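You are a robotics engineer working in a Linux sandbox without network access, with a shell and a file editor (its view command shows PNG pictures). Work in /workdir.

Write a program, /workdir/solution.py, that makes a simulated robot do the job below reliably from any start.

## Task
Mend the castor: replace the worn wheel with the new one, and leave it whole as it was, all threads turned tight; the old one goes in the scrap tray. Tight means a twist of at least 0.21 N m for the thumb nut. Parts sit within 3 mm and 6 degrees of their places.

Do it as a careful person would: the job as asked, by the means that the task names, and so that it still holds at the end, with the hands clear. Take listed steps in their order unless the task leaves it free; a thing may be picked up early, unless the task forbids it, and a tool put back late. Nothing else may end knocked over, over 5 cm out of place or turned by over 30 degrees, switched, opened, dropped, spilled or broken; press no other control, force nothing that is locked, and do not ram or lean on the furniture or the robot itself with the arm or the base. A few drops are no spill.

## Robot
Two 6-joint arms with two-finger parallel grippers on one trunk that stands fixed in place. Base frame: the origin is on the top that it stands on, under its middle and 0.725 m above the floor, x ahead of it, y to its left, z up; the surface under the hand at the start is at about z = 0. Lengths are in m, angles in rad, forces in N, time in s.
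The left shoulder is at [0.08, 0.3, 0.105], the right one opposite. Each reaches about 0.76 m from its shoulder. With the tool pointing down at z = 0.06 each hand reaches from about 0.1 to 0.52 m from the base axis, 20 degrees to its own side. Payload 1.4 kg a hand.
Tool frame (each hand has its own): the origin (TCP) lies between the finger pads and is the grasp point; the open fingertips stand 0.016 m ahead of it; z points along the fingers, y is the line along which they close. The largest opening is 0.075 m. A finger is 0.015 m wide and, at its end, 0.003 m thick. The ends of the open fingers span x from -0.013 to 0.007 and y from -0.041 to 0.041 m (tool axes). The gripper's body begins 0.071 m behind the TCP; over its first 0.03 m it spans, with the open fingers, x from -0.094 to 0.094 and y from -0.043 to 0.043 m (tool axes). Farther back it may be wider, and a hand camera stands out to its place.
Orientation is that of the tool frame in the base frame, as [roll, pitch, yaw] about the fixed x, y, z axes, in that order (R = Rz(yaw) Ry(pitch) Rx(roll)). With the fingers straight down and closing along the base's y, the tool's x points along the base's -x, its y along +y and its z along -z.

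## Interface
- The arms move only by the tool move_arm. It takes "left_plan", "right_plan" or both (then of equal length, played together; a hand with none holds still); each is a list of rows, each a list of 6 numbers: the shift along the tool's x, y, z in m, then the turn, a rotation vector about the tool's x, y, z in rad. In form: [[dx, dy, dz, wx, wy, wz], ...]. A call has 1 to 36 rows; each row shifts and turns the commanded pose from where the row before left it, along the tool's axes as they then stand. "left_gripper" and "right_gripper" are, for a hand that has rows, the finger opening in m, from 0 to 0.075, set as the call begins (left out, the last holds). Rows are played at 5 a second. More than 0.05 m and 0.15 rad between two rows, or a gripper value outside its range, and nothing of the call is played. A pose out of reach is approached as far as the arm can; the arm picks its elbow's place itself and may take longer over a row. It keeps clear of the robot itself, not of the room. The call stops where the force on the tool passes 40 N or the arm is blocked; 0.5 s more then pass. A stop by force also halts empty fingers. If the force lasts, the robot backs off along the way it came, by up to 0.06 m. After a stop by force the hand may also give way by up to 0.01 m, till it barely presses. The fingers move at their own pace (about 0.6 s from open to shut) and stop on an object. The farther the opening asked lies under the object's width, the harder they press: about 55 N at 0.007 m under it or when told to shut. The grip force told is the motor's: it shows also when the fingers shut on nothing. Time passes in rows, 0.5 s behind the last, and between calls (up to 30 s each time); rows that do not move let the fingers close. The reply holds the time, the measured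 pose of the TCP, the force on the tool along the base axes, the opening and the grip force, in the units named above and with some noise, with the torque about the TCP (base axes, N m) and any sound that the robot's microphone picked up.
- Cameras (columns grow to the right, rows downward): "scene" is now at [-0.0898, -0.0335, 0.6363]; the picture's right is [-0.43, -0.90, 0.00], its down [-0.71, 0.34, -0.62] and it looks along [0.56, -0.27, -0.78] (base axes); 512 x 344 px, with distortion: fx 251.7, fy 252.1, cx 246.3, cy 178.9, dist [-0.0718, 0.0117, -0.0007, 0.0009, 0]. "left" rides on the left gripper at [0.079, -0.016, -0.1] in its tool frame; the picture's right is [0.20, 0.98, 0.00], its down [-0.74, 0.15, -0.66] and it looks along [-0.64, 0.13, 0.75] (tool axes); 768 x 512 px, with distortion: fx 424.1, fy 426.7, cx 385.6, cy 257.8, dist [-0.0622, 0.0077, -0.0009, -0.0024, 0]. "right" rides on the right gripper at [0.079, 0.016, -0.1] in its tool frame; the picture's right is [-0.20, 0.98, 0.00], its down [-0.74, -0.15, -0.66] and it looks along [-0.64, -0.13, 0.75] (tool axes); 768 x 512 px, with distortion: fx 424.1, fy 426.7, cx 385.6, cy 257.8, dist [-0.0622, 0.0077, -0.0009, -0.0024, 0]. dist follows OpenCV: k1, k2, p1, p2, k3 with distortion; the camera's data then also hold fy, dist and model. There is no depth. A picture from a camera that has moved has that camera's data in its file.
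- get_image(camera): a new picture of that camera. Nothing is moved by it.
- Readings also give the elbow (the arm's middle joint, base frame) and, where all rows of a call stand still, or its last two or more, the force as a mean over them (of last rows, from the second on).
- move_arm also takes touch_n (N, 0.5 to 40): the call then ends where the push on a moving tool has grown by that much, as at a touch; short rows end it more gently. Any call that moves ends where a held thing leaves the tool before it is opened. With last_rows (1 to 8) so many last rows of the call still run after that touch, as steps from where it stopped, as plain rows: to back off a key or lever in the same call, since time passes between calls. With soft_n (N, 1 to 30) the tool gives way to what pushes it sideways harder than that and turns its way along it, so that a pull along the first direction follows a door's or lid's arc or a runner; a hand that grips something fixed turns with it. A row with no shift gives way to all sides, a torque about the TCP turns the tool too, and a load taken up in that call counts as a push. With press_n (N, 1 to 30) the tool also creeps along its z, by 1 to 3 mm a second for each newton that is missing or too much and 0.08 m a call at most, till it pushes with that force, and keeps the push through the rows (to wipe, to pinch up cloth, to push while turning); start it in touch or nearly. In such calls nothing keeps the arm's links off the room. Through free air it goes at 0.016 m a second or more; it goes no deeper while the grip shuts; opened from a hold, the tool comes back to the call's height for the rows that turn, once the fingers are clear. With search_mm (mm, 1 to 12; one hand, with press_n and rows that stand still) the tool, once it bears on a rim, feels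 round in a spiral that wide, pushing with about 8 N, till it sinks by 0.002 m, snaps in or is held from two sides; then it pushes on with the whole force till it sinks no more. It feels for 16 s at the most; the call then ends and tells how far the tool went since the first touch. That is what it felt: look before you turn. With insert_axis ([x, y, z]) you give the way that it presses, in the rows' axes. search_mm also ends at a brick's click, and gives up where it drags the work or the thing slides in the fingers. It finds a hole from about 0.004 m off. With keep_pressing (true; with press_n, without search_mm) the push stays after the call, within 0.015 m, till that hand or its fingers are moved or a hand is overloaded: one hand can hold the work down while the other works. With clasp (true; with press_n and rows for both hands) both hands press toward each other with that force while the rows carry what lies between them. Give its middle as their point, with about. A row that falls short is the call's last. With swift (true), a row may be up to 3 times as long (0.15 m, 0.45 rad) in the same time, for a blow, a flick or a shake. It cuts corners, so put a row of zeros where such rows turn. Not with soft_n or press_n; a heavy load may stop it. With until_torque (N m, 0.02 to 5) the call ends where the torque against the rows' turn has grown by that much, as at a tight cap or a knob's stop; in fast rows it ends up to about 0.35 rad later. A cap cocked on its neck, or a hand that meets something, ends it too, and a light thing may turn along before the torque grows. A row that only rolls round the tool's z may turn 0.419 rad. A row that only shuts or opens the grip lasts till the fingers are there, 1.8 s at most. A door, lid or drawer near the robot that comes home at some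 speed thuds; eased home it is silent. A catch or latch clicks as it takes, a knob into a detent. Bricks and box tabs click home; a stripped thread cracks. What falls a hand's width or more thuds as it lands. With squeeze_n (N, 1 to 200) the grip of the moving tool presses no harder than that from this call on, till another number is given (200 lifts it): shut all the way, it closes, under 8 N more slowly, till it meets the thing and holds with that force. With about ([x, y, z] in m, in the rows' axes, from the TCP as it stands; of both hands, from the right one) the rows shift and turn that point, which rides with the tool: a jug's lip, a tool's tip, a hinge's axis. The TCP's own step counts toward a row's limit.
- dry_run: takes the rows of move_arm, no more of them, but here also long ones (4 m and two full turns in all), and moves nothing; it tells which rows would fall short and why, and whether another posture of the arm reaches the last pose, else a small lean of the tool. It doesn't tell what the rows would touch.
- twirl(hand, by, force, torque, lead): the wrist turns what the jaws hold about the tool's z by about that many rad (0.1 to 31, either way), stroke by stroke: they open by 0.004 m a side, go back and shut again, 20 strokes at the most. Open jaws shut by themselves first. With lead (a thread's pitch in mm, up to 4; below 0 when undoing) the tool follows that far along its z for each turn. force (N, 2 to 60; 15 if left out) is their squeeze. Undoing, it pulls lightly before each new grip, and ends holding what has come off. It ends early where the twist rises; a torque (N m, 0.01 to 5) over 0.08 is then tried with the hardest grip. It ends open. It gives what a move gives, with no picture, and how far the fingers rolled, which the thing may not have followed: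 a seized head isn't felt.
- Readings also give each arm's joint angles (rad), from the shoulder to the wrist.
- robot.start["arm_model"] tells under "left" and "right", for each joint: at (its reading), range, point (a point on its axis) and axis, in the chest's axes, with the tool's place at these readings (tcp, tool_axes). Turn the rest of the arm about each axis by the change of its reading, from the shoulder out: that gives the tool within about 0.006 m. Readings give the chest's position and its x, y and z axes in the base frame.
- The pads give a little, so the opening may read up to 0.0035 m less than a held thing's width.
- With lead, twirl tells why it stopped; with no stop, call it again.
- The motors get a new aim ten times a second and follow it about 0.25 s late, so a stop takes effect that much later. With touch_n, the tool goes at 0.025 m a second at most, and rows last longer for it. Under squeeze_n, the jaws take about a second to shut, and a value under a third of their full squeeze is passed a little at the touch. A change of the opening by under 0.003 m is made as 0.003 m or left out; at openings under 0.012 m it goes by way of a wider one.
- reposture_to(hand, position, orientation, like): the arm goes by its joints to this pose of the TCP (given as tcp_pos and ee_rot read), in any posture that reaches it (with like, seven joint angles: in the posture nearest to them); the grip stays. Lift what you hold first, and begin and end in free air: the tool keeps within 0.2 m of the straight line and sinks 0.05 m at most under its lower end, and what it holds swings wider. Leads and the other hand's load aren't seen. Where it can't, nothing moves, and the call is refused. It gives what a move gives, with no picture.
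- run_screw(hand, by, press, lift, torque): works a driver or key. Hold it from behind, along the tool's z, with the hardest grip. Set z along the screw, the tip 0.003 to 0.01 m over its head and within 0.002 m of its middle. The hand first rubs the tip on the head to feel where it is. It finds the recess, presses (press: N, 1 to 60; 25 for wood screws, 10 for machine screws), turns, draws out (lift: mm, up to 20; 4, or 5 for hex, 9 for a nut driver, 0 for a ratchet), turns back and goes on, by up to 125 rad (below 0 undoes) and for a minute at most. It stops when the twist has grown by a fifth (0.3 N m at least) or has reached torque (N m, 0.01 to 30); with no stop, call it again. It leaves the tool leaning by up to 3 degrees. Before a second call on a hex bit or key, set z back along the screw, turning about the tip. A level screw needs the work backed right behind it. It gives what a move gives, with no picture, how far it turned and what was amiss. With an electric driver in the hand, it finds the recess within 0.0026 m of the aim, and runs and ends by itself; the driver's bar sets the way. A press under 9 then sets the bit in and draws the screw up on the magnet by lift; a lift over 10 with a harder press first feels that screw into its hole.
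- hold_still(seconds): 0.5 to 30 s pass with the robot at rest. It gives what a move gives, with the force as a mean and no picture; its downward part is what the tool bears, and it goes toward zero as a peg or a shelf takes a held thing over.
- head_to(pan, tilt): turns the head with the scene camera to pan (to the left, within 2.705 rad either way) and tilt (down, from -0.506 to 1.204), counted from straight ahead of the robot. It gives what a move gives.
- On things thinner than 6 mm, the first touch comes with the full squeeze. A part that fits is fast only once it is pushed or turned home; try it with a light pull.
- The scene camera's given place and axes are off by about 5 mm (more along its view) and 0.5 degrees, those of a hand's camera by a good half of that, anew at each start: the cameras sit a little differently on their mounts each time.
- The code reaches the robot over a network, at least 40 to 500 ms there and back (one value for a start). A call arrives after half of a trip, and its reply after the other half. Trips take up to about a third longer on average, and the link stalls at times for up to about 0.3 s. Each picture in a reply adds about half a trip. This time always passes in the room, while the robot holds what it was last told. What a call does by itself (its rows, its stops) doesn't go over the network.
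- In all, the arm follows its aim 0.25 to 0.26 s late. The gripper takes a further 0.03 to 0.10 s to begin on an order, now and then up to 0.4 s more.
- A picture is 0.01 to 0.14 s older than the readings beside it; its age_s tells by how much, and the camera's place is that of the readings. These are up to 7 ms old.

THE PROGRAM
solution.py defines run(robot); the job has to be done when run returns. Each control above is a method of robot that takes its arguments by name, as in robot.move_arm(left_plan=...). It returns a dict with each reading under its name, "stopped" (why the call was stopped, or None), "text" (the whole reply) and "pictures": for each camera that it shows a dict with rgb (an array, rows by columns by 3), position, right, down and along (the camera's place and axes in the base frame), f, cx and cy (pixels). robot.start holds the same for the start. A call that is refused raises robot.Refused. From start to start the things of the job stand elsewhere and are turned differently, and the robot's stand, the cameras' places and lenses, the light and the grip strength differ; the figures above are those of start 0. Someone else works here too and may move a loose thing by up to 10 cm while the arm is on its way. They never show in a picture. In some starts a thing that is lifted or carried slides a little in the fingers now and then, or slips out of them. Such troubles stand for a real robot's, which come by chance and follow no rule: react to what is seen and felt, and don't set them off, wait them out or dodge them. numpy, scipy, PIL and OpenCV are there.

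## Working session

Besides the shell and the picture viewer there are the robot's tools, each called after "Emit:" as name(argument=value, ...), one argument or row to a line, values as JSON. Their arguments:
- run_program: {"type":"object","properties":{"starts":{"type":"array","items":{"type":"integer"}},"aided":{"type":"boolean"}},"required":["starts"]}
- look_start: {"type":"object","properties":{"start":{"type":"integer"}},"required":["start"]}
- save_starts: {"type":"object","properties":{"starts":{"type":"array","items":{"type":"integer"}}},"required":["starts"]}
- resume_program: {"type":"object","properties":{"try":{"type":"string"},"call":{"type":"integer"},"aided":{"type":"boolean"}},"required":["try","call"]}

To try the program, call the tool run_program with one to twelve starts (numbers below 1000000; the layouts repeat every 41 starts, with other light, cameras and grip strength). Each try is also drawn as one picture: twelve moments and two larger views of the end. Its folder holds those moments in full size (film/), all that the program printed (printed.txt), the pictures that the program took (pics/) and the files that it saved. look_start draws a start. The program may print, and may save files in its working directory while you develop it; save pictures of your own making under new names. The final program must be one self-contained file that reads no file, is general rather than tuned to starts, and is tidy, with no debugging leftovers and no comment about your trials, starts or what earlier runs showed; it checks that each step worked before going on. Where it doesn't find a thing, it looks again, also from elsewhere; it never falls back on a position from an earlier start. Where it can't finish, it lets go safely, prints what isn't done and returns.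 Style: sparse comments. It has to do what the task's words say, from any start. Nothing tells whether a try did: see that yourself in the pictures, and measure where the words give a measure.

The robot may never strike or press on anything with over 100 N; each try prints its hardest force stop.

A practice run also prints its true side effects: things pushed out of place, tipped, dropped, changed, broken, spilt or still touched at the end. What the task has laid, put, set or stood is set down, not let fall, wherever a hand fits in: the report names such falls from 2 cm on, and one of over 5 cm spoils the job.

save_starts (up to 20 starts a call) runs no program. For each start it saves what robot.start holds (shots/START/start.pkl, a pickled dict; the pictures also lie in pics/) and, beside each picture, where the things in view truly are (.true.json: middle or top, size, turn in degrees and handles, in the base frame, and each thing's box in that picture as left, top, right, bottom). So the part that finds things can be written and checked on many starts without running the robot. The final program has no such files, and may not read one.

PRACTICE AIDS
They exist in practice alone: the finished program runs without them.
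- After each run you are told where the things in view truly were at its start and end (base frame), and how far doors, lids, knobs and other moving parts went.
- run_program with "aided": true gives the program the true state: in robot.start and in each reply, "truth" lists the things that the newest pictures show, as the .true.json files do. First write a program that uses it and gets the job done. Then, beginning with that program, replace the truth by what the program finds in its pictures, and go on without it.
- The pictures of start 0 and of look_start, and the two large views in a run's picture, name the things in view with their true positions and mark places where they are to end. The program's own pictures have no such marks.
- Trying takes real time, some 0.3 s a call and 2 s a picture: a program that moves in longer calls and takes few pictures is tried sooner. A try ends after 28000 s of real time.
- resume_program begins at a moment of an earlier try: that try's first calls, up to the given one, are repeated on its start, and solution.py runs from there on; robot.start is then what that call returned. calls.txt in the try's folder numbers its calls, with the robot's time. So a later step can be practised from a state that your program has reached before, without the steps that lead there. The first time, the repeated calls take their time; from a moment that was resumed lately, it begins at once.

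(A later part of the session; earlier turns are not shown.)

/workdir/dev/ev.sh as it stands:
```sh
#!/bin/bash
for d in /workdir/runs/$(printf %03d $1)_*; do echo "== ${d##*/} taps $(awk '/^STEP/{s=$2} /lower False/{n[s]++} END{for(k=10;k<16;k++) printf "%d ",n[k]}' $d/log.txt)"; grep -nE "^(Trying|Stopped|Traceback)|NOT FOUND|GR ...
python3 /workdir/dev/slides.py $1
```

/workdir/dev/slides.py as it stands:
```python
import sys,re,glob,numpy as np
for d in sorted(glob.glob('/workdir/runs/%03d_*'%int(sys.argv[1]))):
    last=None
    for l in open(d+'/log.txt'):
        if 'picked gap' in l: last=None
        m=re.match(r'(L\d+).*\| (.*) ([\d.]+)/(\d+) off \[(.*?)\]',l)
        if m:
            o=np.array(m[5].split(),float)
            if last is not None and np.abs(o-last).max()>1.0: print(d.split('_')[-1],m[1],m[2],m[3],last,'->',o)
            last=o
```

Emit:
run_program(
  starts=[156,157,158,159,160,161,162,163,165,168,178,181],
  aided=true,
)

```text
start 156: the program ran to its end; ended at 1197 s after 754 calls; force stops 0; side effects: none; picture: runs/058_start156/film.png
truly, at the start (base frame, m): new wheel middle [0.278, 0.415, 0.031], turned 10.0 degrees; side plate middle [0.3, 0.041, 0.099], turned -90.0 degrees; thumb nut middle [0.3, -0.003, 0.111], turned -90.0 degrees; thumb nut middle [0.3, 0.085, 0.111], turned -90.0 degrees; yellow axle cap middle [0.3, 0.085, 0.126], turned -90.0 degrees; worn wheel middle [0.3, 0.085, 0.059], turned -90.0 degrees; scrap tray top [0.31, -0.25, 0.013], turned -90.0 degrees; scrap tray middle [0.31, -0.25, 0.023], turned -90.0 degrees; castor leaflet middle [0.57, 0.128, 0.133], turned -85.0 degrees; repair board middle [0.32, 0.085, 0.005], turned -90.0 degrees; ginger sweet carton back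 flap middle [0.365, -0.545, 0.215], turned to 106.0 degrees (shut 0.0, open 108.0); castor fork in its holder middle [0.3, 0.022, 0.068], turned -90.0 degrees; ginger sweet carton middle [0.365, -0.68, 0.125], turned 0.0 degrees; ginger sweet bag middle [0.364, -0.682, 0.132], turned 0.0 degrees; ginger sweet carton right flap middle [0.454, -0.68, 0.216], turned to 98.0 degrees (shut 0.0, open 108.0); ginger sweet carton left flap middle [0.274, -0.68, 0.216], turned to 100.0 degrees (shut 0.0, open 108.0)
truly, at the end (base frame, m): new wheel middle [0.3, 0.086, 0.059], turned -62.0 degrees; side plate middle [0.299, 0.042, 0.099], turned -90.0 degrees; thumb nut middle [0.3, -0.002, 0.111], turned 43.0 degrees; thumb nut middle [0.3, 0.086, 0.111], turned 8.0 degrees; yellow axle cap middle [0.3, 0.086, 0.126], turned -61.0 degrees; worn wheel middle [0.315, -0.252, 0.035], turned -137.0 degrees; scrap tray top [0.31, -0.25, 0.013], turned -90.0 degrees; scrap tray middle [0.31, -0.25, 0.023], turned -90.0 degrees; ginger sweet carton back flap middle [0.365, -0.545, 0.215], turned to 106.0 degrees (shut 0.0, open 108.0); repair board middle [0.32, 0.085, 0.005], turned -90.0 degrees; ginger sweet carton left flap middle [0.274, -0.68, 0.216], turned to 100.0 degrees (shut 0.0, open 108.0); ginger sweet bag middle [0.364, -0.682, 0.132], turned 0.0 degrees; ginger sweet carton middle [0.365, -0.68, 0.125], turned 0.0 degrees; castor fork in its holder middle [0.3, 0.023, 0.068], turned -90.0 degrees; ginger sweet carton right flap middle [0.454, -0.68, 0.216], turned to 98.0 degrees (shut 0.0, open 108.0); castor leaflet middle [0.57, 0.128, 0.133], turned -85.0 degrees
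truly, parts that move: ginger sweet carton back flap turns from 0 (shut) to 108 (open) degrees: 106 at the start, 106 to 106 on the way, 106 at the end; ginger sweet carton right flap turns from 0 (shut) to 108 (open) degrees: 98 at the start, 98 to 98 on the way, 98 at the end; ginger sweet carton left flap turns from 0 (shut) to 108 (open) degrees: 100 at the start, 100 to 100 on the way, 100 at the end
The castor has its new wheel, and the worn one is in the scrap tray.

start 157: the program ran to its end; ended at 1187 s after 762 calls; force stops 0; side effects: none; picture: runs/058_start157/film.png
truly, at the start (base frame, m): new wheel middle [0.252, 0.369, 0.031], turned -132.0 degrees; side plate middle [0.25, -0.109, 0.099], turned -90.0 degrees; thumb nut middle [0.25, -0.153, 0.111], turned -90.0 degrees; thumb nut middle [0.25, -0.065, 0.111], turned -90.0 degrees; yellow axle cap middle [0.25, -0.065, 0.126], turned -90.0 degrees; worn wheel middle [0.25, -0.065, 0.059], turned -90.0 degrees; scrap tray top [0.26, -0.4, 0.013], turned -90.0 degrees; scrap tray middle [0.26, -0.4, 0.023], turned -90.0 degrees; castor fork in its holder middle [0.25, -0.128, 0.068], turned -90.0 degrees; castor leaflet middle [0.531, -0.096, 0.133], turned -86.0 degrees; repair board middle [0.27, -0.065, 0.005], turned -90.0 degrees; yut throwing stick middle [0.38, 0.632, 0.046], turned -90.0 degrees; yut throwing stick middle [0.38, 0.664, 0.046], turned -90.0 degrees; game tray middle [0.38, 0.68, 0.05], turned -180.0 degrees; yut throwing stick middle [0.38, 0.696, 0.046], turned -90.0 degrees; yut throwing stick middle [0.38, 0.728, 0.046], turned -90.0 degrees
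truly, at the end (base frame, m): new wheel middle [0.249, -0.065, 0.059], turned 88.0 degrees; white spacer middle [0.249, -0.065, 0.087], turned -115.0 degrees; side plate middle [0.249, -0.109, 0.099], turned -90.0 degrees; thumb nut middle [0.249, -0.153, 0.111], turned 39.0 degrees; thumb nut middle [0.25, -0.065, 0.111], turned 36.0 degrees; yellow axle cap middle [0.25, -0.065, 0.126], turned -92.0 degrees; worn wheel middle [0.259, -0.399, 0.035], turned -166.0 degrees; scrap tray top [0.26, -0.4, 0.013], turned -90.0 degrees; scrap tray middle [0.26, -0.4, 0.023], turned -90.0 degrees; castor fork in its holder middle [0.249, -0.128, 0.068], turned -90.0 degrees; repair board middle [0.27, -0.065, 0.005], turned -90.0 degrees; yut throwing stick middle [0.38, 0.632, 0.046], turned -90.0 degrees; ginger sweet carton back flap middle [0.315, -0.695, 0.215], turned to 106.0 degrees (shut 0.0, open 108.0); yut throwing stick middle [0.38, 0.664, 0.046], turned -90.0 degrees; game tray middle [0.38, 0.68, 0.05], turned -180.0 degrees; yut throwing stick middle [0.38, 0.696, 0.046], turned -90.0 degrees
truly, parts that move: ginger sweet carton back flap turns from 0 (shut) to 108 (open) degrees: 106 at the start, 106 to 106 on the way, 106 at the end
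The castor has its new wheel, and the worn one is in the scrap tray.

start 158: the program ran to its end; ended at 1623 s after 1067 calls; force stops 0; side effects: none; picture: runs/058_start158/film.png
truly, at the start (base frame, m): new wheel middle [0.213, 0.166, 0.031], turned 103.0 degrees; side plate middle [0.3, -0.159, 0.099], turned -90.0 degrees; thumb nut middle [0.3, -0.203, 0.111], turned -90.0 degrees; thumb nut middle [0.3, -0.115, 0.111], turned -90.0 degrees; yellow axle cap middle [0.3, -0.115, 0.126], turned -90.0 degrees; worn wheel middle [0.3, -0.115, 0.059], turned -90.0 degrees; castor fork in its holder middle [0.3, -0.178, 0.068], turned -90.0 degrees; scrap tray middle [0.31, -0.45, 0.023], turned -90.0 degrees; castor leaflet middle [0.586, -0.161, 0.133], turned -90.0 degrees; repair board middle [0.32, -0.115, 0.005], turned -90.0 degrees; yut throwing stick middle [0.43, 0.582, 0.046], turned -90.0 degrees; yut throwing stick middle [0.43, 0.614, 0.046], turned -90.0 degrees; game tray middle [0.43, 0.63, 0.05], turned -180.0 degrees; yut throwing stick middle [0.43, 0.646, 0.046], turned -90.0 degrees; new year envelope middle [0.65, 0.65, 0.036], its own corners [[0.597, 0.564, 0.035], [0.687, 0.556, 0.035], [0.703, 0.736, 0.035], [0.613, 0.744, 0.035]], 100% lying open
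truly, at the end (base frame, m): new wheel middle [0.299, -0.115, 0.059], turned 69.0 degrees; side plate middle [0.299, -0.16, 0.099], turned -90.0 degrees; thumb nut middle [0.299, -0.203, 0.111], turned 37.0 degrees; thumb nut middle [0.299, -0.115, 0.111], turned 40.0 degrees; yellow axle cap middle [0.299, -0.115, 0.126], turned -84.0 degrees; worn wheel middle [0.305, -0.445, 0.035], turned -149.0 degrees; scrap tray top [0.31, -0.45, 0.013], turned -90.0 degrees; scrap tray middle [0.31, -0.45, 0.023], turned -90.0 degrees; castor fork in its holder middle [0.299, -0.178, 0.068], turned -90.0 degrees; repair board middle [0.32, -0.115, 0.005], turned -90.0 degrees; game tray middle [0.43, 0.63, 0.05], turned -180.0 degrees; yut throwing stick middle [0.43, 0.646, 0.046], turned -90.0 degrees; yut throwing stick middle [0.43, 0.678, 0.046], turned -90.0 degrees; castor leaflet middle [0.586, -0.161, 0.133], turned -90.0 degrees
truly, parts that move: ginger sweet carton back flap turns from 0 (shut) to 108 (open) degrees: 106 at the start, 106 to 106 on the way, 106 at the end
Trying again: the worn wheel came down on something.
Trying again: the worn wheel came down on something.
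Trying again: the worn wheel came down on something.
Trying again: the worn wheel came down on something.
The castor has its new wheel, and the worn one is in the scrap tray.

start 159: the program ran to its end; ended at 1177 s after 723 calls; force stops 0; side effects: none; picture: runs/058_start159/film.png
truly, at the start (base frame, m): new wheel middle [0.24, 0.433, 0.031], turned 135.0 degrees; side plate middle [0.3, -0.059, 0.099], turned -90.0 degrees; thumb nut middle [0.3, -0.103, 0.111], turned -90.0 degrees; thumb nut middle [0.3, -0.015, 0.111], turned -90.0 degrees; yellow axle cap middle [0.3, -0.015, 0.126], turned -90.0 degrees; worn wheel middle [0.3, -0.015, 0.059], turned -90.0 degrees; scrap tray top [0.31, -0.35, 0.013], turned -90.0 degrees; scrap tray middle [0.31, -0.35, 0.023], turned -90.0 degrees; castor fork in its holder middle [0.3, -0.078, 0.068], turned -90.0 degrees; castor leaflet middle [0.567, -0.107, 0.133], turned -89.0 degrees; repair board middle [0.32, -0.015, 0.005], turned -90.0 degrees; ginger sweet carton back flap middle [0.365, -0.645, 0.215], turned to 106.0 degrees (shut 0.0, open 108.0); yut throwing stick middle [0.43, 0.682, 0.046], turned -90.0 degrees; yut throwing stick middle [0.43, 0.714, 0.046], turned -90.0 degrees; game tray middle [0.43, 0.73, 0.05], turned -180.0 degrees
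truly, at the end (base frame, m): new wheel middle [0.3, -0.015, 0.059], turned 46.0 degrees; white spacer middle [0.3, -0.015, 0.087], turned -64.0 degrees; side plate middle [0.3, -0.059, 0.099], turned -90.0 degrees; thumb nut middle [0.3, -0.103, 0.111], turned 41.0 degrees; thumb nut middle [0.3, -0.015, 0.111], turned 37.0 degrees; yellow axle cap middle [0.3, -0.015, 0.126], turned -118.0 degrees; worn wheel middle [0.308, -0.35, 0.035], turned -150.0 degrees; scrap tray top [0.31, -0.35, 0.013], turned -90.0 degrees; scrap tray middle [0.31, -0.35, 0.023], turned -90.0 degrees; castor fork in its holder middle [0.3, -0.078, 0.068], turned -90.0 degrees; ginger sweet carton back flap middle [0.365, -0.645, 0.215], turned to 106.0 degrees (shut 0.0, open 108.0); repair board middle [0.32, -0.015, 0.005], turned -90.0 degrees; yut throwing stick middle [0.43, 0.682, 0.046], turned -90.0 degrees; castor leaflet middle [0.567, -0.107, 0.133], turned -89.0 degrees; yut throwing stick middle [0.43, 0.714, 0.046], turned -90.0 degrees
truly, parts that move: ginger sweet carton back flap turns from 0 (shut) to 108 (open) degrees: 106 at the start, 106 to 106 on the way, 106 at the end
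The castor has its new wheel, and the worn one is in the scrap tray.

start 160: the program ran to its end; ended at 1096 s after 742 calls; force stops 0; side effects: none; picture: runs/058_start160/film.png
truly, at the start (base frame, m): new wheel middle [0.253, 0.375, 0.031], turned -107.0 degrees; side plate middle [0.3, -0.009, 0.099], turned -90.0 degrees; thumb nut middle [0.3, -0.053, 0.111], turned -90.0 degrees; thumb nut middle [0.3, 0.035, 0.111], turned -90.0 degrees; yellow axle cap middle [0.3, 0.035, 0.126], turned -90.0 degrees; worn wheel middle [0.3, 0.035, 0.059], turned -90.0 degrees; scrap tray top [0.31, -0.3, 0.013], turned -90.0 degrees; scrap tray middle [0.31, -0.3, 0.023], turned -90.0 degrees; castor fork in its holder middle [0.3, -0.028, 0.068], turned -90.0 degrees; repair board middle [0.32, 0.035, 0.005], turned -90.0 degrees; castor leaflet middle [0.622, -0.005, 0.133], turned -92.0 degrees; ginger sweet carton middle [0.365, -0.73, 0.125], turned 0.0 degrees; yut throwing stick middle [0.43, 0.732, 0.046], turned -90.0 degrees
truly, at the end (base frame, m): new wheel middle [0.3, 0.036, 0.059], turned 124.0 degrees; side plate middle [0.3, -0.008, 0.099], turned -90.0 degrees; thumb nut middle [0.3, -0.052, 0.111], turned 35.0 degrees; thumb nut middle [0.3, 0.036, 0.111], turned 43.0 degrees; yellow axle cap middle [0.3, 0.036, 0.126], turned -62.0 degrees; worn wheel middle [0.31, -0.3, 0.035], turned -149.0 degrees; scrap tray top [0.31, -0.3, 0.013], turned -90.0 degrees; scrap tray middle [0.31, -0.3, 0.023], turned -90.0 degrees; ginger sweet carton back flap middle [0.365, -0.595, 0.215], turned to 106.0 degrees (shut 0.0, open 108.0); castor fork in its holder middle [0.3, -0.027, 0.068], turned -90.0 degrees; repair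 board middle [0.32, 0.035, 0.005], turned -90.0 degrees; ginger sweet carton left flap middle [0.274, -0.73, 0.216], turned to 100.0 degrees (shut 0.0, open 108.0); ginger sweet bag middle [0.364, -0.732, 0.132], turned 0.0 degrees; ginger sweet carton middle [0.365, -0.73, 0.125], turned 0.0 degrees; yut throwing stick middle [0.43, 0.732, 0.046], turned -90.0 degrees
truly, parts that move: ginger sweet carton left flap turns from 0 (shut) to 108 (open) degrees: 100 at the start, 100 to 100 on the way, 100 at the end; ginger sweet carton back flap turns from 0 (shut) to 108 (open) degrees: 106 at the start, 106 to 106 on the way, 106 at the end; ginger sweet carton right flap turns from 0 (shut) to 108 (open) degrees: 98 at the start, 98 to 98 on the way, 98 at the end
The castor has its new wheel, and the worn one is in the scrap tray.

start 161: the program ran to its end; ended at 1190 s after 704 calls; force stops 0; side effects: none; picture: runs/058_start161/film.png
truly, at the start (base frame, m): new wheel middle [0.204, 0.343, 0.031], turned -175.0 degrees; side plate middle [0.25, -0.109, 0.099], turned -90.0 degrees; thumb nut middle [0.25, -0.153, 0.111], turned -90.0 degrees; thumb nut middle [0.25, -0.065, 0.111], turned -90.0 degrees; yellow axle cap middle [0.25, -0.065, 0.126], turned -90.0 degrees; worn wheel middle [0.25, -0.065, 0.059], turned -90.0 degrees; scrap tray top [0.26, -0.4, 0.013], turned -90.0 degrees; castor leaflet middle [0.505, -0.166, 0.133], turned -90.0 degrees; scrap tray middle [0.26, -0.4, 0.023], turned -90.0 degrees; castor fork in its holder middle [0.25, -0.128, 0.068], turned -90.0 degrees; repair board middle [0.27, -0.065, 0.005], turned -90.0 degrees; yut throwing stick middle [0.38, 0.632, 0.046], turned -90.0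 degrees; yut throwing stick middle [0.38, 0.664, 0.046], turned -90.0 degrees; game tray middle [0.38, 0.68, 0.05], turned -180.0 degrees; yut throwing stick middle [0.38, 0.696, 0.046], turned -90.0 degrees; yut throwing stick middle [0.38, 0.728, 0.046], turned -90.0 degrees
truly, at the end (base frame, m): new wheel middle [0.25, -0.065, 0.059], turned 178.0 degrees; side plate middle [0.25, -0.11, 0.099], turned -90.0 degrees; thumb nut middle [0.25, -0.153, 0.111], turned -4.0 degrees; thumb nut middle [0.25, -0.065, 0.111], turned 38.0 degrees; yellow axle cap middle [0.25, -0.065, 0.126], turned -61.0 degrees; worn wheel middle [0.259, -0.399, 0.035], turned -169.0 degrees; scrap tray top [0.26, -0.4, 0.013], turned -90.0 degrees; scrap tray middle [0.26, -0.4, 0.023], turned -90.0 degrees; castor fork in its holder middle [0.25, -0.128, 0.068], turned -90.0 degrees; repair board middle [0.27, -0.065, 0.005], turned -90.0 degrees; castor leaflet middle [0.505, -0.166, 0.133], turned -90.0 degrees; yut throwing stick middle [0.38, 0.632, 0.046], turned -90.0 degrees; ginger sweet carton back flap middle [0.315, -0.695, 0.215], turned to 106.0 degrees (shut 0.0, open 108.0); yut throwing stick middle [0.38, 0.664, 0.046], turned -90.0 degrees; game tray middle [0.38, 0.68, 0.05], turned -180.0 degrees; yut throwing stick middle [0.38, 0.696, 0.046], turned -90.0 degrees
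truly, parts that move: ginger sweet carton back flap turns from 0 (shut) to 108 (open) degrees: 106 at the start, 106 to 106 on the way, 106 at the end
Trying again: the rear nut slipped out of the fingers.
The castor has its new wheel, and the worn one is in the scrap tray.

start 162: the program ran to its end; ended at 1196 s after 723 calls; force stops 0; side effects: none; picture: runs/058_start162/film.png
truly, at the start (base frame, m): new wheel middle [0.275, 0.076, 0.031], turned 160.0 degrees; side plate middle [0.3, -0.159, 0.099], turned -90.0 degrees; thumb nut middle [0.3, -0.203, 0.111], turned -90.0 degrees; thumb nut middle [0.3, -0.115, 0.111], turned -90.0 degrees; yellow axle cap middle [0.3, -0.115, 0.126], turned -90.0 degrees; worn wheel middle [0.3, -0.115, 0.059], turned -90.0 degrees; castor fork in its holder middle [0.3, -0.178, 0.068], turned -90.0 degrees; scrap tray middle [0.31, -0.45, 0.023], turned -90.0 degrees; repair board middle [0.32, -0.115, 0.005], turned -90.0 degrees; yut throwing stick middle [0.43, 0.582, 0.046], turned -90.0 degrees; castor leaflet middle [0.591, -0.048, 0.133], turned -92.0 degrees; yut throwing stick middle [0.43, 0.614, 0.046], turned -90.0 degrees; game tray middle [0.43, 0.63, 0.05], turned -180.0 degrees; yut throwing stick middle [0.43, 0.646, 0.046], turned -90.0 degrees; new year envelope middle [0.65, 0.65, 0.036], its own corners [[0.597, 0.564, 0.035], [0.687, 0.556, 0.035], [0.703, 0.736, 0.035], [0.613, 0.744, 0.035]], 100% lying open
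truly, at the end (base frame, m): new wheel middle [0.3, -0.116, 0.059], turned 141.0 degrees; side plate middle [0.3, -0.16, 0.099], turned -90.0 degrees; thumb nut middle [0.3, -0.204, 0.111], turned 35.0 degrees; thumb nut middle [0.3, -0.116, 0.111], turned -5.0 degrees; yellow axle cap middle [0.3, -0.116, 0.126], turned -119.0 degrees; worn wheel middle [0.305, -0.448, 0.035], turned -157.0 degrees; scrap tray top [0.31, -0.45, 0.013], turned -90.0 degrees; scrap tray middle [0.31, -0.45, 0.023], turned -90.0 degrees; castor fork in its holder middle [0.3, -0.178, 0.068], turned -90.0 degrees; repair board middle [0.32, -0.115, 0.005], turned -90.0 degrees; yut throwing stick middle [0.43, 0.614, 0.046], turned -90.0 degrees; game tray middle [0.43, 0.63, 0.05], turned -180.0 degrees; yut throwing stick middle [0.43, 0.646, 0.046], turned -90.0 degrees; yut throwing stick middle [0.43, 0.678, 0.046], turned -90.0 degrees; ginger sweet carton back flap middle [0.365, -0.745, 0.215], turned to 106.0 degrees (shut 0.0, open 108.0)
truly, parts that move: ginger sweet carton back flap turns from 0 (shut) to 108 (open) degrees: 106 at the start, 106 to 106 on the way, 106 at the end; ginger sweet carton left flap turns from 0 (shut) to 108 (open) degrees: 100 at the start, 100 to 100 on the way, 100 at the end
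The castor has its new wheel, and the worn one is in the scrap tray.

start 163: the program ran to its end; ended at 1251 s after 760 calls; force stops 0; side effects: none; picture: runs/058_start163/film.png
truly, at the start (base frame, m): new wheel middle [0.271, 0.515, 0.031], turned 74.0 degrees; side plate middle [0.3, 0.041, 0.099], turned -90.0 degrees; thumb nut middle [0.3, -0.003, 0.111], turned -90.0 degrees; thumb nut middle [0.3, 0.085, 0.111], turned -90.0 degrees; yellow axle cap middle [0.3, 0.085, 0.126], turned -90.0 degrees; worn wheel middle [0.3, 0.085, 0.059], turned -90.0 degrees; scrap tray top [0.31, -0.25, 0.013], turned -90.0 degrees; scrap tray middle [0.31, -0.25, 0.023], turned -90.0 degrees; repair board middle [0.32, 0.085, 0.005], turned -90.0 degrees; castor leaflet middle [0.609, 0.09, 0.133], turned -85.0 degrees; castor fork in its holder middle [0.3, 0.022, 0.068], turned -90.0 degrees; mackerel tin middle [0.67, -0.65, 0.115], turned -10.0 degrees
truly, at the end (base frame, m): new wheel middle [0.3, 0.085, 0.059], turned -13.0 degrees; side plate middle [0.3, 0.041, 0.099], turned -90.0 degrees; thumb nut middle [0.3, -0.003, 0.111], turned 41.0 degrees; thumb nut middle [0.3, 0.085, 0.111], turned 77.0 degrees; yellow axle cap middle [0.3, 0.085, 0.126], turned -58.0 degrees; worn wheel middle [0.311, -0.252, 0.035], turned -138.0 degrees; scrap tray top [0.31, -0.25, 0.013], turned -90.0 degrees; scrap tray middle [0.31, -0.25, 0.023], turned -90.0 degrees; ginger sweet carton back flap middle [0.365, -0.545, 0.215], turned to 106.0 degrees (shut 0.0, open 108.0); repair board middle [0.32, 0.085, 0.005], turned -90.0 degrees; ginger sweet carton left flap middle [0.274, -0.68, 0.216], turned to 100.0 degrees (shut 0.0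, open 108.0); ginger sweet bag middle [0.364, -0.682, 0.132], turned 0.0 degrees; ginger sweet carton middle [0.365, -0.68, 0.125], turned 0.0 degrees; castor fork in its holder middle [0.3, 0.023, 0.068], turned -90.0 degrees
truly, parts that move: ginger sweet carton back flap turns from 0 (shut) to 108 (open) degrees: 106 at the start, 106 to 106 on the way, 106 at the end; ginger sweet carton right flap turns from 0 (shut) to 108 (open) degrees: 98 at the start, 98 to 98 on the way, 98 at the end; ginger sweet carton left flap turns from 0 (shut) to 108 (open) degrees: 100 at the start, 100 to 100 on the way, 100 at the end
The castor has its new wheel, and the worn one is in the scrap tray.

start 165: the program ran to its end; ended at 1306 s after 738 calls; force stops 0; side effects: none; picture: runs/058_start165/film.png
truly, at the start (base frame, m): new wheel middle [0.235, 0.388, 0.031], turned -81.0 degrees; side plate middle [0.25, -0.009, 0.099], turned -90.0 degrees; thumb nut middle [0.25, -0.053, 0.111], turned -90.0 degrees; thumb nut middle [0.25, 0.035, 0.111], turned -90.0 degrees; yellow axle cap middle [0.25, 0.035, 0.126], turned -90.0 degrees; worn wheel middle [0.25, 0.035, 0.059], turned -90.0 degrees; scrap tray top [0.26, -0.3, 0.013], turned -90.0 degrees; scrap tray middle [0.26, -0.3, 0.023], turned -90.0 degrees; castor leaflet middle [0.546, 0.115, 0.133], turned -91.0 degrees; castor fork in its holder middle [0.25, -0.028, 0.068], turned -90.0 degrees; repair board middle [0.27, 0.035, 0.005], turned -90.0 degrees; ginger sweet carton back flap middle [0.315, -0.595, 0.215], turned to 106.0 degrees (shut 0.0, open 108.0); ginger sweet carton middle [0.315, -0.73, 0.125], turned 0.0 degrees; ginger sweet carton right flap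 middle [0.404, -0.73, 0.216], turned to 98.0 degrees (shut 0.0, open 108.0); ginger sweet bag middle [0.314, -0.732, 0.132], turned 0.0 degrees; yut throwing stick middle [0.38, 0.732, 0.046], turned -90.0 degrees
truly, at the end (base frame, m): new wheel middle [0.25, 0.036, 0.059], turned 140.0 degrees; side plate middle [0.25, -0.008, 0.099], turned -90.0 degrees; thumb nut middle [0.25, -0.053, 0.111], turned 35.0 degrees; thumb nut middle [0.25, 0.035, 0.111], turned 22.0 degrees; yellow axle cap middle [0.25, 0.035, 0.126], turned -87.0 degrees; worn wheel middle [0.261, -0.303, 0.035], turned -149.0 degrees; scrap tray top [0.26, -0.3, 0.013], turned -90.0 degrees; scrap tray middle [0.26, -0.3, 0.023], turned -90.0 degrees; ginger sweet carton back flap middle [0.315, -0.595, 0.215], turned to 106.0 degrees (shut 0.0, open 108.0); castor fork in its holder middle [0.25, -0.027, 0.068], turned -90.0 degrees; repair board middle [0.27, 0.035, 0.005], turned -90.0 degrees; ginger sweet carton left flap middle [0.224, -0.73, 0.216], turned to 100.0 degrees (shut 0.0, open 108.0); ginger sweet bag middle [0.314, -0.732, 0.132], turned 0.0 degrees; ginger sweet carton middle [0.315, -0.73, 0.125], turned 0.0 degrees; castor leaflet middle [0.546, 0.115, 0.133], turned -91.0 degrees
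truly, parts that move: ginger sweet carton back flap turns from 0 (shut) to 108 (open) degrees: 106 at the start, 106 to 106 on the way, 106 at the end; ginger sweet carton right flap turns from 0 (shut) to 108 (open) degrees: 98 at the start, 98 to 98 on the way, 98 at the end; ginger sweet carton left flap turns from 0 (shut) to 108 (open) degrees: 100 at the start, 100 to 100 on the way, 100 at the end
The castor has its new wheel, and the worn one is in the scrap tray.

start 168: the program ran to its end; ended at 1199 s after 734 calls; force stops 0; side effects: none; picture: runs/058_start168/film.png
truly, at the start (base frame, m): new wheel middle [0.214, 0.371, 0.031], turned 69.0 degrees; side plate middle [0.25, -0.059, 0.099], turned -90.0 degrees; thumb nut middle [0.25, -0.103, 0.111], turned -90.0 degrees; thumb nut middle [0.25, -0.015, 0.111], turned -90.0 degrees; yellow axle cap middle [0.25, -0.015, 0.126], turned -90.0 degrees; worn wheel middle [0.25, -0.015, 0.059], turned -90.0 degrees; scrap tray top [0.26, -0.35, 0.013], turned -90.0 degrees; scrap tray middle [0.26, -0.35, 0.023], turned -90.0 degrees; castor leaflet middle [0.547, -0.106, 0.133], turned -90.0 degrees; castor fork in its holder middle [0.25, -0.078, 0.068], turned -90.0 degrees; repair board middle [0.27, -0.015, 0.005], turned -90.0 degrees; yut throwing stick middle [0.38, 0.682, 0.046], turned -90.0 degrees; yut throwing stick middle [0.38, 0.714, 0.046], turned -90.0 degrees; game tray middle [0.38, 0.73, 0.05], turned -180.0 degrees
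truly, at the end (base frame, m): new wheel middle [0.25, -0.015, 0.059], turned -76.0 degrees; side plate middle [0.249, -0.059, 0.099], turned -90.0 degrees; thumb nut middle [0.25, -0.103, 0.111], turned 32.0 degrees; thumb nut middle [0.25, -0.015, 0.111], turned 25.0 degrees; yellow axle cap middle [0.25, -0.015, 0.126], turned -61.0 degrees; worn wheel middle [0.261, -0.349, 0.035], turned -161.0 degrees; scrap tray top [0.26, -0.35, 0.013], turned -90.0 degrees; scrap tray middle [0.26, -0.35, 0.023], turned -90.0 degrees; castor fork in its holder middle [0.25, -0.078, 0.068], turned -90.0 degrees; ginger sweet carton back flap middle [0.315, -0.645, 0.215], turned to 106.0 degrees (shut 0.0, open 108.0); repair board middle [0.27, -0.015, 0.005], turned -90.0 degrees; yut throwing stick middle [0.38, 0.682, 0.046], turned -90.0 degrees; castor leaflet middle [0.547, -0.106, 0.133], turned -90.0 degrees; yut throwing stick middle [0.38, 0.714, 0.046], turned -90.0 degrees; game tray middle [0.38, 0.73, 0.05], turned -180.0 degrees; ginger sweet carton middle [0.315, -0.78, 0.125], turned 0.0 degrees
truly, parts that move: ginger sweet carton back flap turns from 0 (shut) to 108 (open) degrees: 106 at the start, 106 to 106 on the way, 106 at the end; ginger sweet carton left flap turns from 0 (shut) to 108 (open) degrees: 100 at the start, 100 to 100 on the way, 100 at the end
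The castor has its new wheel, and the worn one is in the scrap tray.

start 178: the program ran to its end; ended at 938 s after 526 calls; force stops 0; side effects: none; picture: runs/058_start178/film.png
truly, at the start (base frame, m): new wheel middle [0.198, 0.448, 0.031], turned -26.0 degrees; side plate middle [0.25, -0.009, 0.099], turned -90.0 degrees; thumb nut middle [0.25, -0.053, 0.111], turned -90.0 degrees; thumb nut middle [0.25, 0.035, 0.111], turned -90.0 degrees; yellow axle cap middle [0.25, 0.035, 0.126], turned -90.0 degrees; worn wheel middle [0.25, 0.035, 0.059], turned -90.0 degrees; scrap tray top [0.26, -0.3, 0.013], turned -90.0 degrees; scrap tray middle [0.26, -0.3, 0.023], turned -90.0 degrees; castor leaflet middle [0.524, -0.067, 0.133], turned -93.0 degrees; castor fork in its holder middle [0.25, -0.028, 0.068], turned -90.0 degrees; repair board middle [0.27, 0.035, 0.005], turned -90.0 degrees; yut throwing stick middle [0.38, 0.732, 0.046], turned -90.0 degrees
truly, at the end (base frame, m): new wheel middle [0.25, 0.035, 0.059], turned 170.0 degrees; white spacer middle [0.25, 0.035, 0.087], turned -88.0 degrees; side plate middle [0.052, -0.113, 0.005], turned -101.0 degrees; thumb nut middle [0.34, -0.168, 0.016], turned 93.0 degrees; thumb nut middle [0.338, 0.136, 0.016], turned 95.0 degrees; yellow axle cap middle [0.265, 0.156, 0.017], turned -41.0 degrees; worn wheel middle [0.26, -0.302, 0.035], turned -152.0 degrees; scrap tray top [0.26, -0.3, 0.013], turned -90.0 degrees; scrap tray middle [0.26, -0.3, 0.023], turned -90.0 degrees; ginger sweet carton back flap middle [0.315, -0.595, 0.215], turned to 106.0 degrees (shut 0.0, open 108.0); castor fork in its holder middle [0.25, -0.028, 0.068], turned -90.0 degrees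; repair board middle [0.27, 0.035, 0.005], turned -90.0 degrees; ginger sweet bag middle [0.314, -0.732, 0.132], turned 0.0 degrees; ginger sweet carton middle [0.315, -0.73, 0.125], turned 0.0 degrees; castor leaflet middle [0.524, -0.067, 0.133], turned -93.0 degrees; yut throwing stick middle [0.38, 0.732, 0.046], turned -90.0 degrees
truly, parts that move: ginger sweet carton back flap turns from 0 (shut) to 108 (open) degrees: 106 at the start, 106 to 106 on the way, 106 at the end; ginger sweet carton left flap turns from 0 (shut) to 108 (open) degrees: 100 at the start, 100 to 100 on the way, 100 at the end; ginger sweet carton right flap turns from 0 (shut) to 108 (open) degrees: 98 at the start, 98 to 98 on the way, 98 at the end
Trying again: no hand can get at the side plate.
Trying again: no hand can get at the side plate.
Trying again: no hand can get at the side plate.
Trying again: no hand can get at the side plate.
Trying again: no hand can get at the side plate.
Trying again: no hand can get at the side plate.
Trying again: no hand can get at the side plate.
Trying again: no hand can get at the side plate.
Stopped: the side plate failed too often. Not done: install the side plate, install the rear nut, install the axle nut, install the cap, check the worn wheel.

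start 181: the program ran to its end; ended at 1113 s after 735 calls; force stops 0; side effects: none; picture: runs/058_start181/film.png
truly, at the start (base frame, m): new wheel middle [0.305, 0.372, 0.031], turned 41.0 degrees; side plate middle [0.3, -0.109, 0.099], turned -90.0 degrees; thumb nut middle [0.3, -0.153, 0.111], turned -90.0 degrees; thumb nut middle [0.3, -0.065, 0.111], turned -90.0 degrees; yellow axle cap middle [0.3, -0.065, 0.126], turned -90.0 degrees; worn wheel middle [0.3, -0.065, 0.059], turned -90.0 degrees; scrap tray top [0.31, -0.4, 0.013], turned -90.0 degrees; scrap tray middle [0.31, -0.4, 0.023], turned -90.0 degrees; castor fork in its holder middle [0.3, -0.128, 0.068], turned -90.0 degrees; repair board middle [0.32, -0.065, 0.005], turned -90.0 degrees; castor leaflet middle [0.585, -0.03, 0.133], turned -81.0 degrees; yut throwing stick middle [0.43, 0.632, 0.046], turned -90.0 degrees; yut throwing stick middle [0.43, 0.664, 0.046], turned -90.0 degrees; game tray middle [0.43, 0.68, 0.05], turned -180.0 degrees; yut throwing stick middle [0.43, 0.696, 0.046], turned -90.0 degrees; ginger sweet carton back flap middle [0.365, -0.695, 0.215], turned to 106.0 degrees (shut 0.0, open 108.0)
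truly, at the end (base frame, m): new wheel middle [0.3, -0.064, 0.059], turned -30.0 degrees; side plate middle [0.3, -0.11, 0.099], turned 90.0 degrees; thumb nut middle [0.3, -0.153, 0.111], turned 32.0 degrees; thumb nut middle [0.3, -0.065, 0.111], turned -13.0 degrees; yellow axle cap middle [0.3, -0.065, 0.126], turned -121.0 degrees; worn wheel middle [0.308, -0.396, 0.035], turned -155.0 degrees; scrap tray top [0.31, -0.4, 0.013], turned -90.0 degrees; scrap tray middle [0.31, -0.4, 0.023], turned -90.0 degrees; castor fork in its holder middle [0.3, -0.127, 0.068], turned -90.0 degrees; repair board middle [0.32, -0.065, 0.005], turned -90.0 degrees; yut throwing stick middle [0.43, 0.632, 0.046], turned -90.0 degrees; ginger sweet carton back flap middle [0.365, -0.695, 0.215], turned to 106.0 degrees (shut 0.0, open 108.0); yut throwing stick middle [0.43, 0.664, 0.046], turned -90.0 degrees; game tray middle [0.43, 0.68, 0.05], turned -180.0 degrees; yut throwing stick middle [0.43, 0.696, 0.046], turned -90.0 degrees
truly, parts that move: ginger sweet carton back flap turns from 0 (shut) to 108 (open) degrees: 106 at the start, 106 to 106 on the way, 106 at the end
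The castor has its new wheel, and the worn one is in the scrap tray.
```

```bash
cd /workdir && cp solution_052.py solution.py; dev/ev.sh 58; grep -h "^   ! " runs/058_*/log.txt | grep -v "torque\|snap" | cut -c1-150 | sort | uniq -c | sort -rn | head -20
```

```text
== 058_start156 taps 1 2 1 1 1 1 
140:   GRIP gap 0.0406
190:  loc   side plate NOT FOUND
191:  search   side plate NOT FOUND
193:  loc   side plate NOT FOUND
205:   GRIP gap 0.0424
== 058_start157 taps 1 1 1 1 2 1 
161:  loc   spacer NOT FOUND
== 058_start158 taps 1 1 1 1 1 1 
112:Trying again: the worn wheel came down on something.
146:Trying again: the worn wheel came down on something.
177:Trying again: the worn wheel came down on something.
211:Trying again: the worn wheel came down on something.
== 058_start159 taps 1 1 1 1 1 1 
== 058_start160 taps 1 1 1 1 2 1 
== 058_start161 taps 1 1 1 1 1 1 
61:Trying again: the rear nut slipped out of the fingers.
== 058_start162 taps 1 1 1 1 1 1 
== 058_start163 taps 1 3 1 1 1 1 
== 058_start165 taps 1 1 1 1 1 1 
== 058_start168 taps 2 1 1 1 1 1 
195:   GRIP gap 0.0432
== 058_start178 taps 1 3 0 0 0 0 
140:   GRIP gap 0.0411
192:  loc   side plate NOT FOUND
195:Trying again: no hand can get at the side plate.
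205:Trying again: no hand can get at the side plate.
215:Trying again: no hand can get at the side plate.
225:Trying again: no hand can get at the side plate.
235:Trying again: no hand can get at the side plate.
245:Trying again: no hand can get at the side plate.
255:Trying again: no hand can get at the side plate.
265:Trying again: no hand can get at the side plate.
266:Stopped: the side plate failed too often. Not done: install the side plate, install the rear nut, install the axle nut, instal
== 058_start181 taps 1 1 1 1 1 1 
184:  loc   side plate NOT FOUND
187:  loc   side plate NOT FOUND
188:  search   side plate NOT FOUND
190:  search   side plate NOT FOUND
start156 L66 side plate 0.59 [ 0.1  0.4 19.1] -> [ 3.3  0.1 22.5]
start158 L134 cap 0.85 [ 1.3  0.2 16.2] -> [-0.2 -0.1 17. ]
start159 L56 spacer 0.76 [ 2.7 -0.1 17.6] -> [ 2.6 -0.2 19.9]
start160 L30 side plate 0.75 [ 0.7 -0.1 19.1] -> [ 1.4 -0.1 20.4]
start161 L30 side plate 0.75 [ 1.2  0.  17.8] -> [ 2.3  0.1 21. ]
start162 L18 axle nut 0.77 [ 0.1 -0.1 20. ] -> [-0.6 -0.1 23.7]
start162 L35 spacer 0.88 [-0.1 -0.1 16.8] -> [ 2.  -0.2 17. ]
     12    ! None ['heard: pop']
```

```bash
cd /workdir && sed -n 100,150p runs/058_start158/log.txt | grep -v "lower True\|lift" | cut -c1-200; sed -n 205,262p runs/058_start158/log.txt | grep "tray\|Trying\|lower False\|truth"| cut -c1-200; echo; for s in 156 178 181; do grep "side plate" runs/058_start$s/log.txt | grep -v "^L" | sed -n 1,22p | cut -c1-130; echo; done
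```

```text
STEP 5 scrap worn wheel t490 real 553 cpu 52
SAVED s5 490.0
L37 r t496 sc 0.98/68 inn [0.  0.2 0.1] 0.2 tcp [ -21.4 -311.4  179.1]
  loc   scrap tray 0.74/84 at [  10.7 -329.8   -3.8] ax [ 0.01 -0.17  0.99] hd 90.0
PLAN worn wheel right lean 9.0 at [ 0.  0. 37.] yaw 0.0
L38 r t502 sc 0.78/449 inn [ 0.1 -0.3  0.8] 0.4 tcp [ -1.6  -1.1 110.9]
L39 r t505 sc 0.75/415 inn [-0.1 -0.3  0. ] 0.1 tcp [-2.7 -2.2 91.2]
  picked gap 34.8 off [ 6.4 -1.  47.9]
L40 r t509 sc 0.72/85 inn [ 0.4 -0.3  0.1] 0.2 tcp [-1.  -0.5 85.5] | worn wheel 0.76/302 off [ 6.7 -0.4 47.9] at [-0.2  0.  37.1] tilt [-0.2  0. ]
L41 r t522 sc 0.98/42 inn [-0.1  1.9 -0.7] 0.4 tcp [   8.7 -328.3   82.1] | worn wheel 0.73/293 off [ 6.7 -0.4 47.9] at [   8.7 -328.5   33.7] tilt [ 0.8 -0.3]
  lower False -> [  10.  -329.5   11.5] F [ 3.3 -1.8 12.3]
Trying again: the worn wheel came down on something.
RECOVER worn wheel
SAVED r42 532.4
     truth new wheel [-87. 281.  31.] 103.0 0
     truth worn wheel [   8. -330.   56.] -155.0 1
L42 r t532 sc 0.88/39 inn [0. 0. 0.] 0.0 tcp [   9.8 -329.2   59.8] | worn wheel 0.74/295 off [ 6.7 -0.4 47.8] at [  10.  -329.5   11.5] tilt [ 0.6 -0.2]
L43 r t540 sc 0.64/114 inn [-0.2  1.6 -0.8] 0.5 tcp [-94.9  34.3 197. ] | worn wheel 0.81/324 off [ 6.6 -0.4 47.9] at [-94.9  34.7 148.7] tilt [0.5 0.4]
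L44 r t543 sc 0.62/135 inn [-0.2 -0.7  0. ] 0.2 tcp [-95.1  32.5 154.9] | worn wheel 0.80/321 off [ 6.6 -0.4 47.9] at [-95.1  32.9 106.6] tilt [0.6 0.3]
L45 r t548 sc 0.80/94 inn [ 0.8 -0.2  0.9] 0.3 tcp [  1.8  -2.  191. ] | worn wheel 0.77/307 off [ 6.6 -0.4 47.9] at [  1.9  -1.4 142.7] tilt [ 0.8 -0.1]
L46 r t555 sc 0.82/107 inn [ 0.1 -0.8  0.5] 0.1 tcp [ -1.2  -0.7 180.8] | worn wheel 0.77/308 off [ 6.6 -0.4 47.9] at [ -1.2  -0.1 132.5] tilt [ 0.8 -0.1]
  lower False -> [-0.9 -0.3 92.8] F [2.3 1.6 7.3]
  lower False -> [-0.1  0.5 35.9] F [ 2.7  2.1 10. ]
L47 r t599 sc 0.76/423 inn [-0.3 -0.2  0.5] 0.0 tcp [  0.2   0.2 109.3]
  proud worn wheel 0.1 0.79/303
     truth new wheel [-87. 281.  31.] 103.0 0
     truth worn wheel [ 0.  0. 59.] -87.0 0
L48 r t606 sc 0.98/69 inn [-1.1  0.5 -0.3] 0.6 tcp [ -17.8 -312.6  180.1]
  loc   scrap tray 0.75/86 at [   8.4 -329.    -3.8] ax [ 0.01 -0.17  0.98] hd 90.1
PLAN worn wheel right lean 9.0 at [ 0.  0. 37.] yaw 0.0
L49 r t612 sc 0.75/434 inn [ 0.8 -1.1  0.5] 0.1 tcp [ -1.2  -2.3 110.2]
L50 r t614 sc 0.75/409 inn [ 0.7 -0.8  0.5] 0.1 tcp [-1.7 -1.9 93.3]
  picked gap 34.5 off [ 5.  -0.3 47.1]
L51 r t618 sc 0.69/81 inn [-0.6  0.  -0.5] 0.1 tcp [-2.8 -1.1 83.8] | worn wheel 0.75/296 off [ 4.4 -0.1 46.3] at [-0.5  0.4 37.3] tilt [0.1 0.1]
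L52 r t632 sc 0.98/43 inn [-0.5  0.9 -0.5] 0.4 tcp [   4.  -326.7   79.3] | worn wheel 0.74/292 off [ 4.4  0.  46.3] at [   5.7 -327.8   32.8] tilt [ 0.9 -0.4]
  lower False -> [   7.6 -328.4   11.9] F [ 0.4 -0.6  6.7]
Trying again: the worn wheel came down on something.
RECOVER worn wheel
SAVED r53 642.3
     truth new wheel [-87. 281.  31.] 103.0 0
     truth worn wheel [   6. -331.   56.] -150.0 1
  lower False -> [   7.6 -326.5   11.4] F [ 2.9 -0.6 10.4]
Trying again: the worn wheel came down on something.
     truth new wheel [-87. 281.  31.] 103.0 0
     truth worn wheel [   6. -329.   56.] -149.0 1
  lower False -> [-0.6 -0.4 36.2] F [1.4 2.  9.8]
     truth new wheel [-87. 281.  31.] 103.0 0
     truth worn wheel [-1.  0. 59.] -81.0 0
  loc   scrap tray 0.75/86 at [   4.9 -327.6    2.1] ax [ 0.01 -0.13  0.99] hd 90.0
  lower False -> [   4.4 -326.6   11.5] F [ 2.1 -0.4 12.1]
     truth new wheel [-87. 281.  31.] 103.0 0
     truth worn wheel [   6. -330.   35.] -149.0 0
     truth white spacer [  69. -200.   15.] -129.0 0
     truth thumb nut [-146.   20.    7.] 102.0 0
     truth thumb nut [53. 99. 16.] 36.0 0
     truth thumb nut [-146.   20.    7.] 102.0 0
     truth thumb nut [53. 99. 16.] 36.0 0
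     truth yellow axle cap [-55.  99.  17.] -69.0 0

STEP 3 remove side plate t400 real 426 cpu 38
PLAN side plate left lean 12.0 at [  0.4 -44.   94. ] yaw -43.3
  loc   side plate 0.63/75 at [ 70.9 198.7   5.9] ax [0.   0.01 1.  ] hd -61.5
     truth side plate [ 71. 200.  14.] -63.0 0
STEP 12 install side plate t669 real 721 cpu 73
PLAN side plate left lean 12.0 at [ 70.9 198.7   5.9] yaw -59.7
  loc   side plate NOT FOUND
  search   side plate NOT FOUND
  loc   side plate NOT FOUND
  search   side plate 0.55/109 at [ 38.6 271.1   9.5] ax [-0.02 -0.04  1.  ] hd 117.2
  loc   side plate 0.79/120 at [ 38.6 271.2   8.6] ax [ 0.   -0.06  1.  ] hd 118.1
PLAN side plate left lean 12.0 at [ 38.6 271.2   8.6] yaw -74.6
  loc   side plate 0.66/72 at [ 41.4 269.    6.7] ax [-0.01 -0.02  1.  ] hd 116.7
  loc   side plate 0.66/73 at [ 42.1 267.9   5.6] ax [ 0.   -0.03  1.  ] hd 117.2
  loc   side plate 0.63/70 at [ 41.9 266.6   5. ] ax [ 0.01 -0.03  1.  ] hd 117.0
  proud side plate 0.7 0.55/45
     truth side plate [ -1. -44.  99.] -90.0 0

STEP 3 remove side plate t434 real 446 cpu 40
PLAN side plate right lean 6.0 at [  0. -44.  94.] yaw 33.0
  loc   side plate 0.86/96 at [-145.8 -140.4   -0.5] ax [-0.01  0.    1.  ] hd 78.7
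     truth side plate [-146. -139.    5.] -102.0 0
STEP 12 install side plate t745 real 742 cpu 71
PLAN side plate right lean 0.0 at [-145.8 -140.4   -0.5] yaw 0.4
  loc   side plate NOT FOUND
  search   side plate 0.89/61 at [-197.2 -146.6   -2.3] ax [ 0.02 -0.02  1.  ] hd 258.6
Trying again: no hand can get at the side plate.
RECOVER side plate
     truth side plate [-198. -148.    5.] -101.0 0
  proud side plate None 0.26/26
  loc   side plate 0.93/105 at [-198.  -147.1   -0.9] ax [0.02 0.   1.  ] hd 258.9
     truth side plate [-198. -148.    5.] -101.0 0
Trying again: no hand can get at the side plate.
RECOVER side plate
     truth side plate [-198. -148.    5.] -101.0 0
  proud side plate None 0.27/28
  loc   side plate 0.93/103 at [-198.2 -147.1   -0.1] ax [0.02 0.   1.  ] hd 258.9
     truth side plate [-198. -148.    5.] -101.0 0
Trying again: no hand can get at the side plate.
RECOVER side plate

STEP 3 remove side plate t368 real 401 cpu 32
PLAN side plate right lean 12.0 at [ -0.3 -44.   94. ] yaw 52.6
  loc   side plate 0.73/79 at [-15.  176.8   6.1] ax [0.   0.01 1.  ] hd 0.1
     truth side plate [-23. 182.  14.] -178.0 0
STEP 12 install side plate t607 real 653 cpu 65
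PLAN side plate right lean 12.0 at [-15.  176.8   6.1] yaw -60.1
  loc   side plate NOT FOUND
  search   side plate 0.46/60 at [168.6 148.9  -1.1] ax [0.02 0.   1.  ] hd 90.2
  loc   side plate NOT FOUND
  search   side plate NOT FOUND
  search   side plate NOT FOUND
  search   side plate 0.76/85 at [ 66.8 189.7   8.4] ax [ 0.   -0.01  1.  ] hd 182.8
  loc   side plate 0.74/104 at [ 67.2 188.6   8.5] ax [ 0.01 -0.03  1.  ] hd 182.5
PLAN side plate left lean 24.0 at [ 67.2 188.6   8.5] yaw 32.3
  loc   side plate 0.75/71 at [ 69.9 189.2   5.6] ax [ 0.   -0.01  1.  ] hd 182.3
  loc   side plate 0.68/65 at [ 67.8 189.2   7.7] ax [ 0.   -0.02  1.  ] hd 182.6
  loc   side plate 0.68/65 at [ 68.6 188.2   6.3] ax [-0.01 -0.01  1.  ] hd 182.1
  proud side plate 0.2 0.88/55
     truth side plate [  0. -45.  99.] 90.0 0
```

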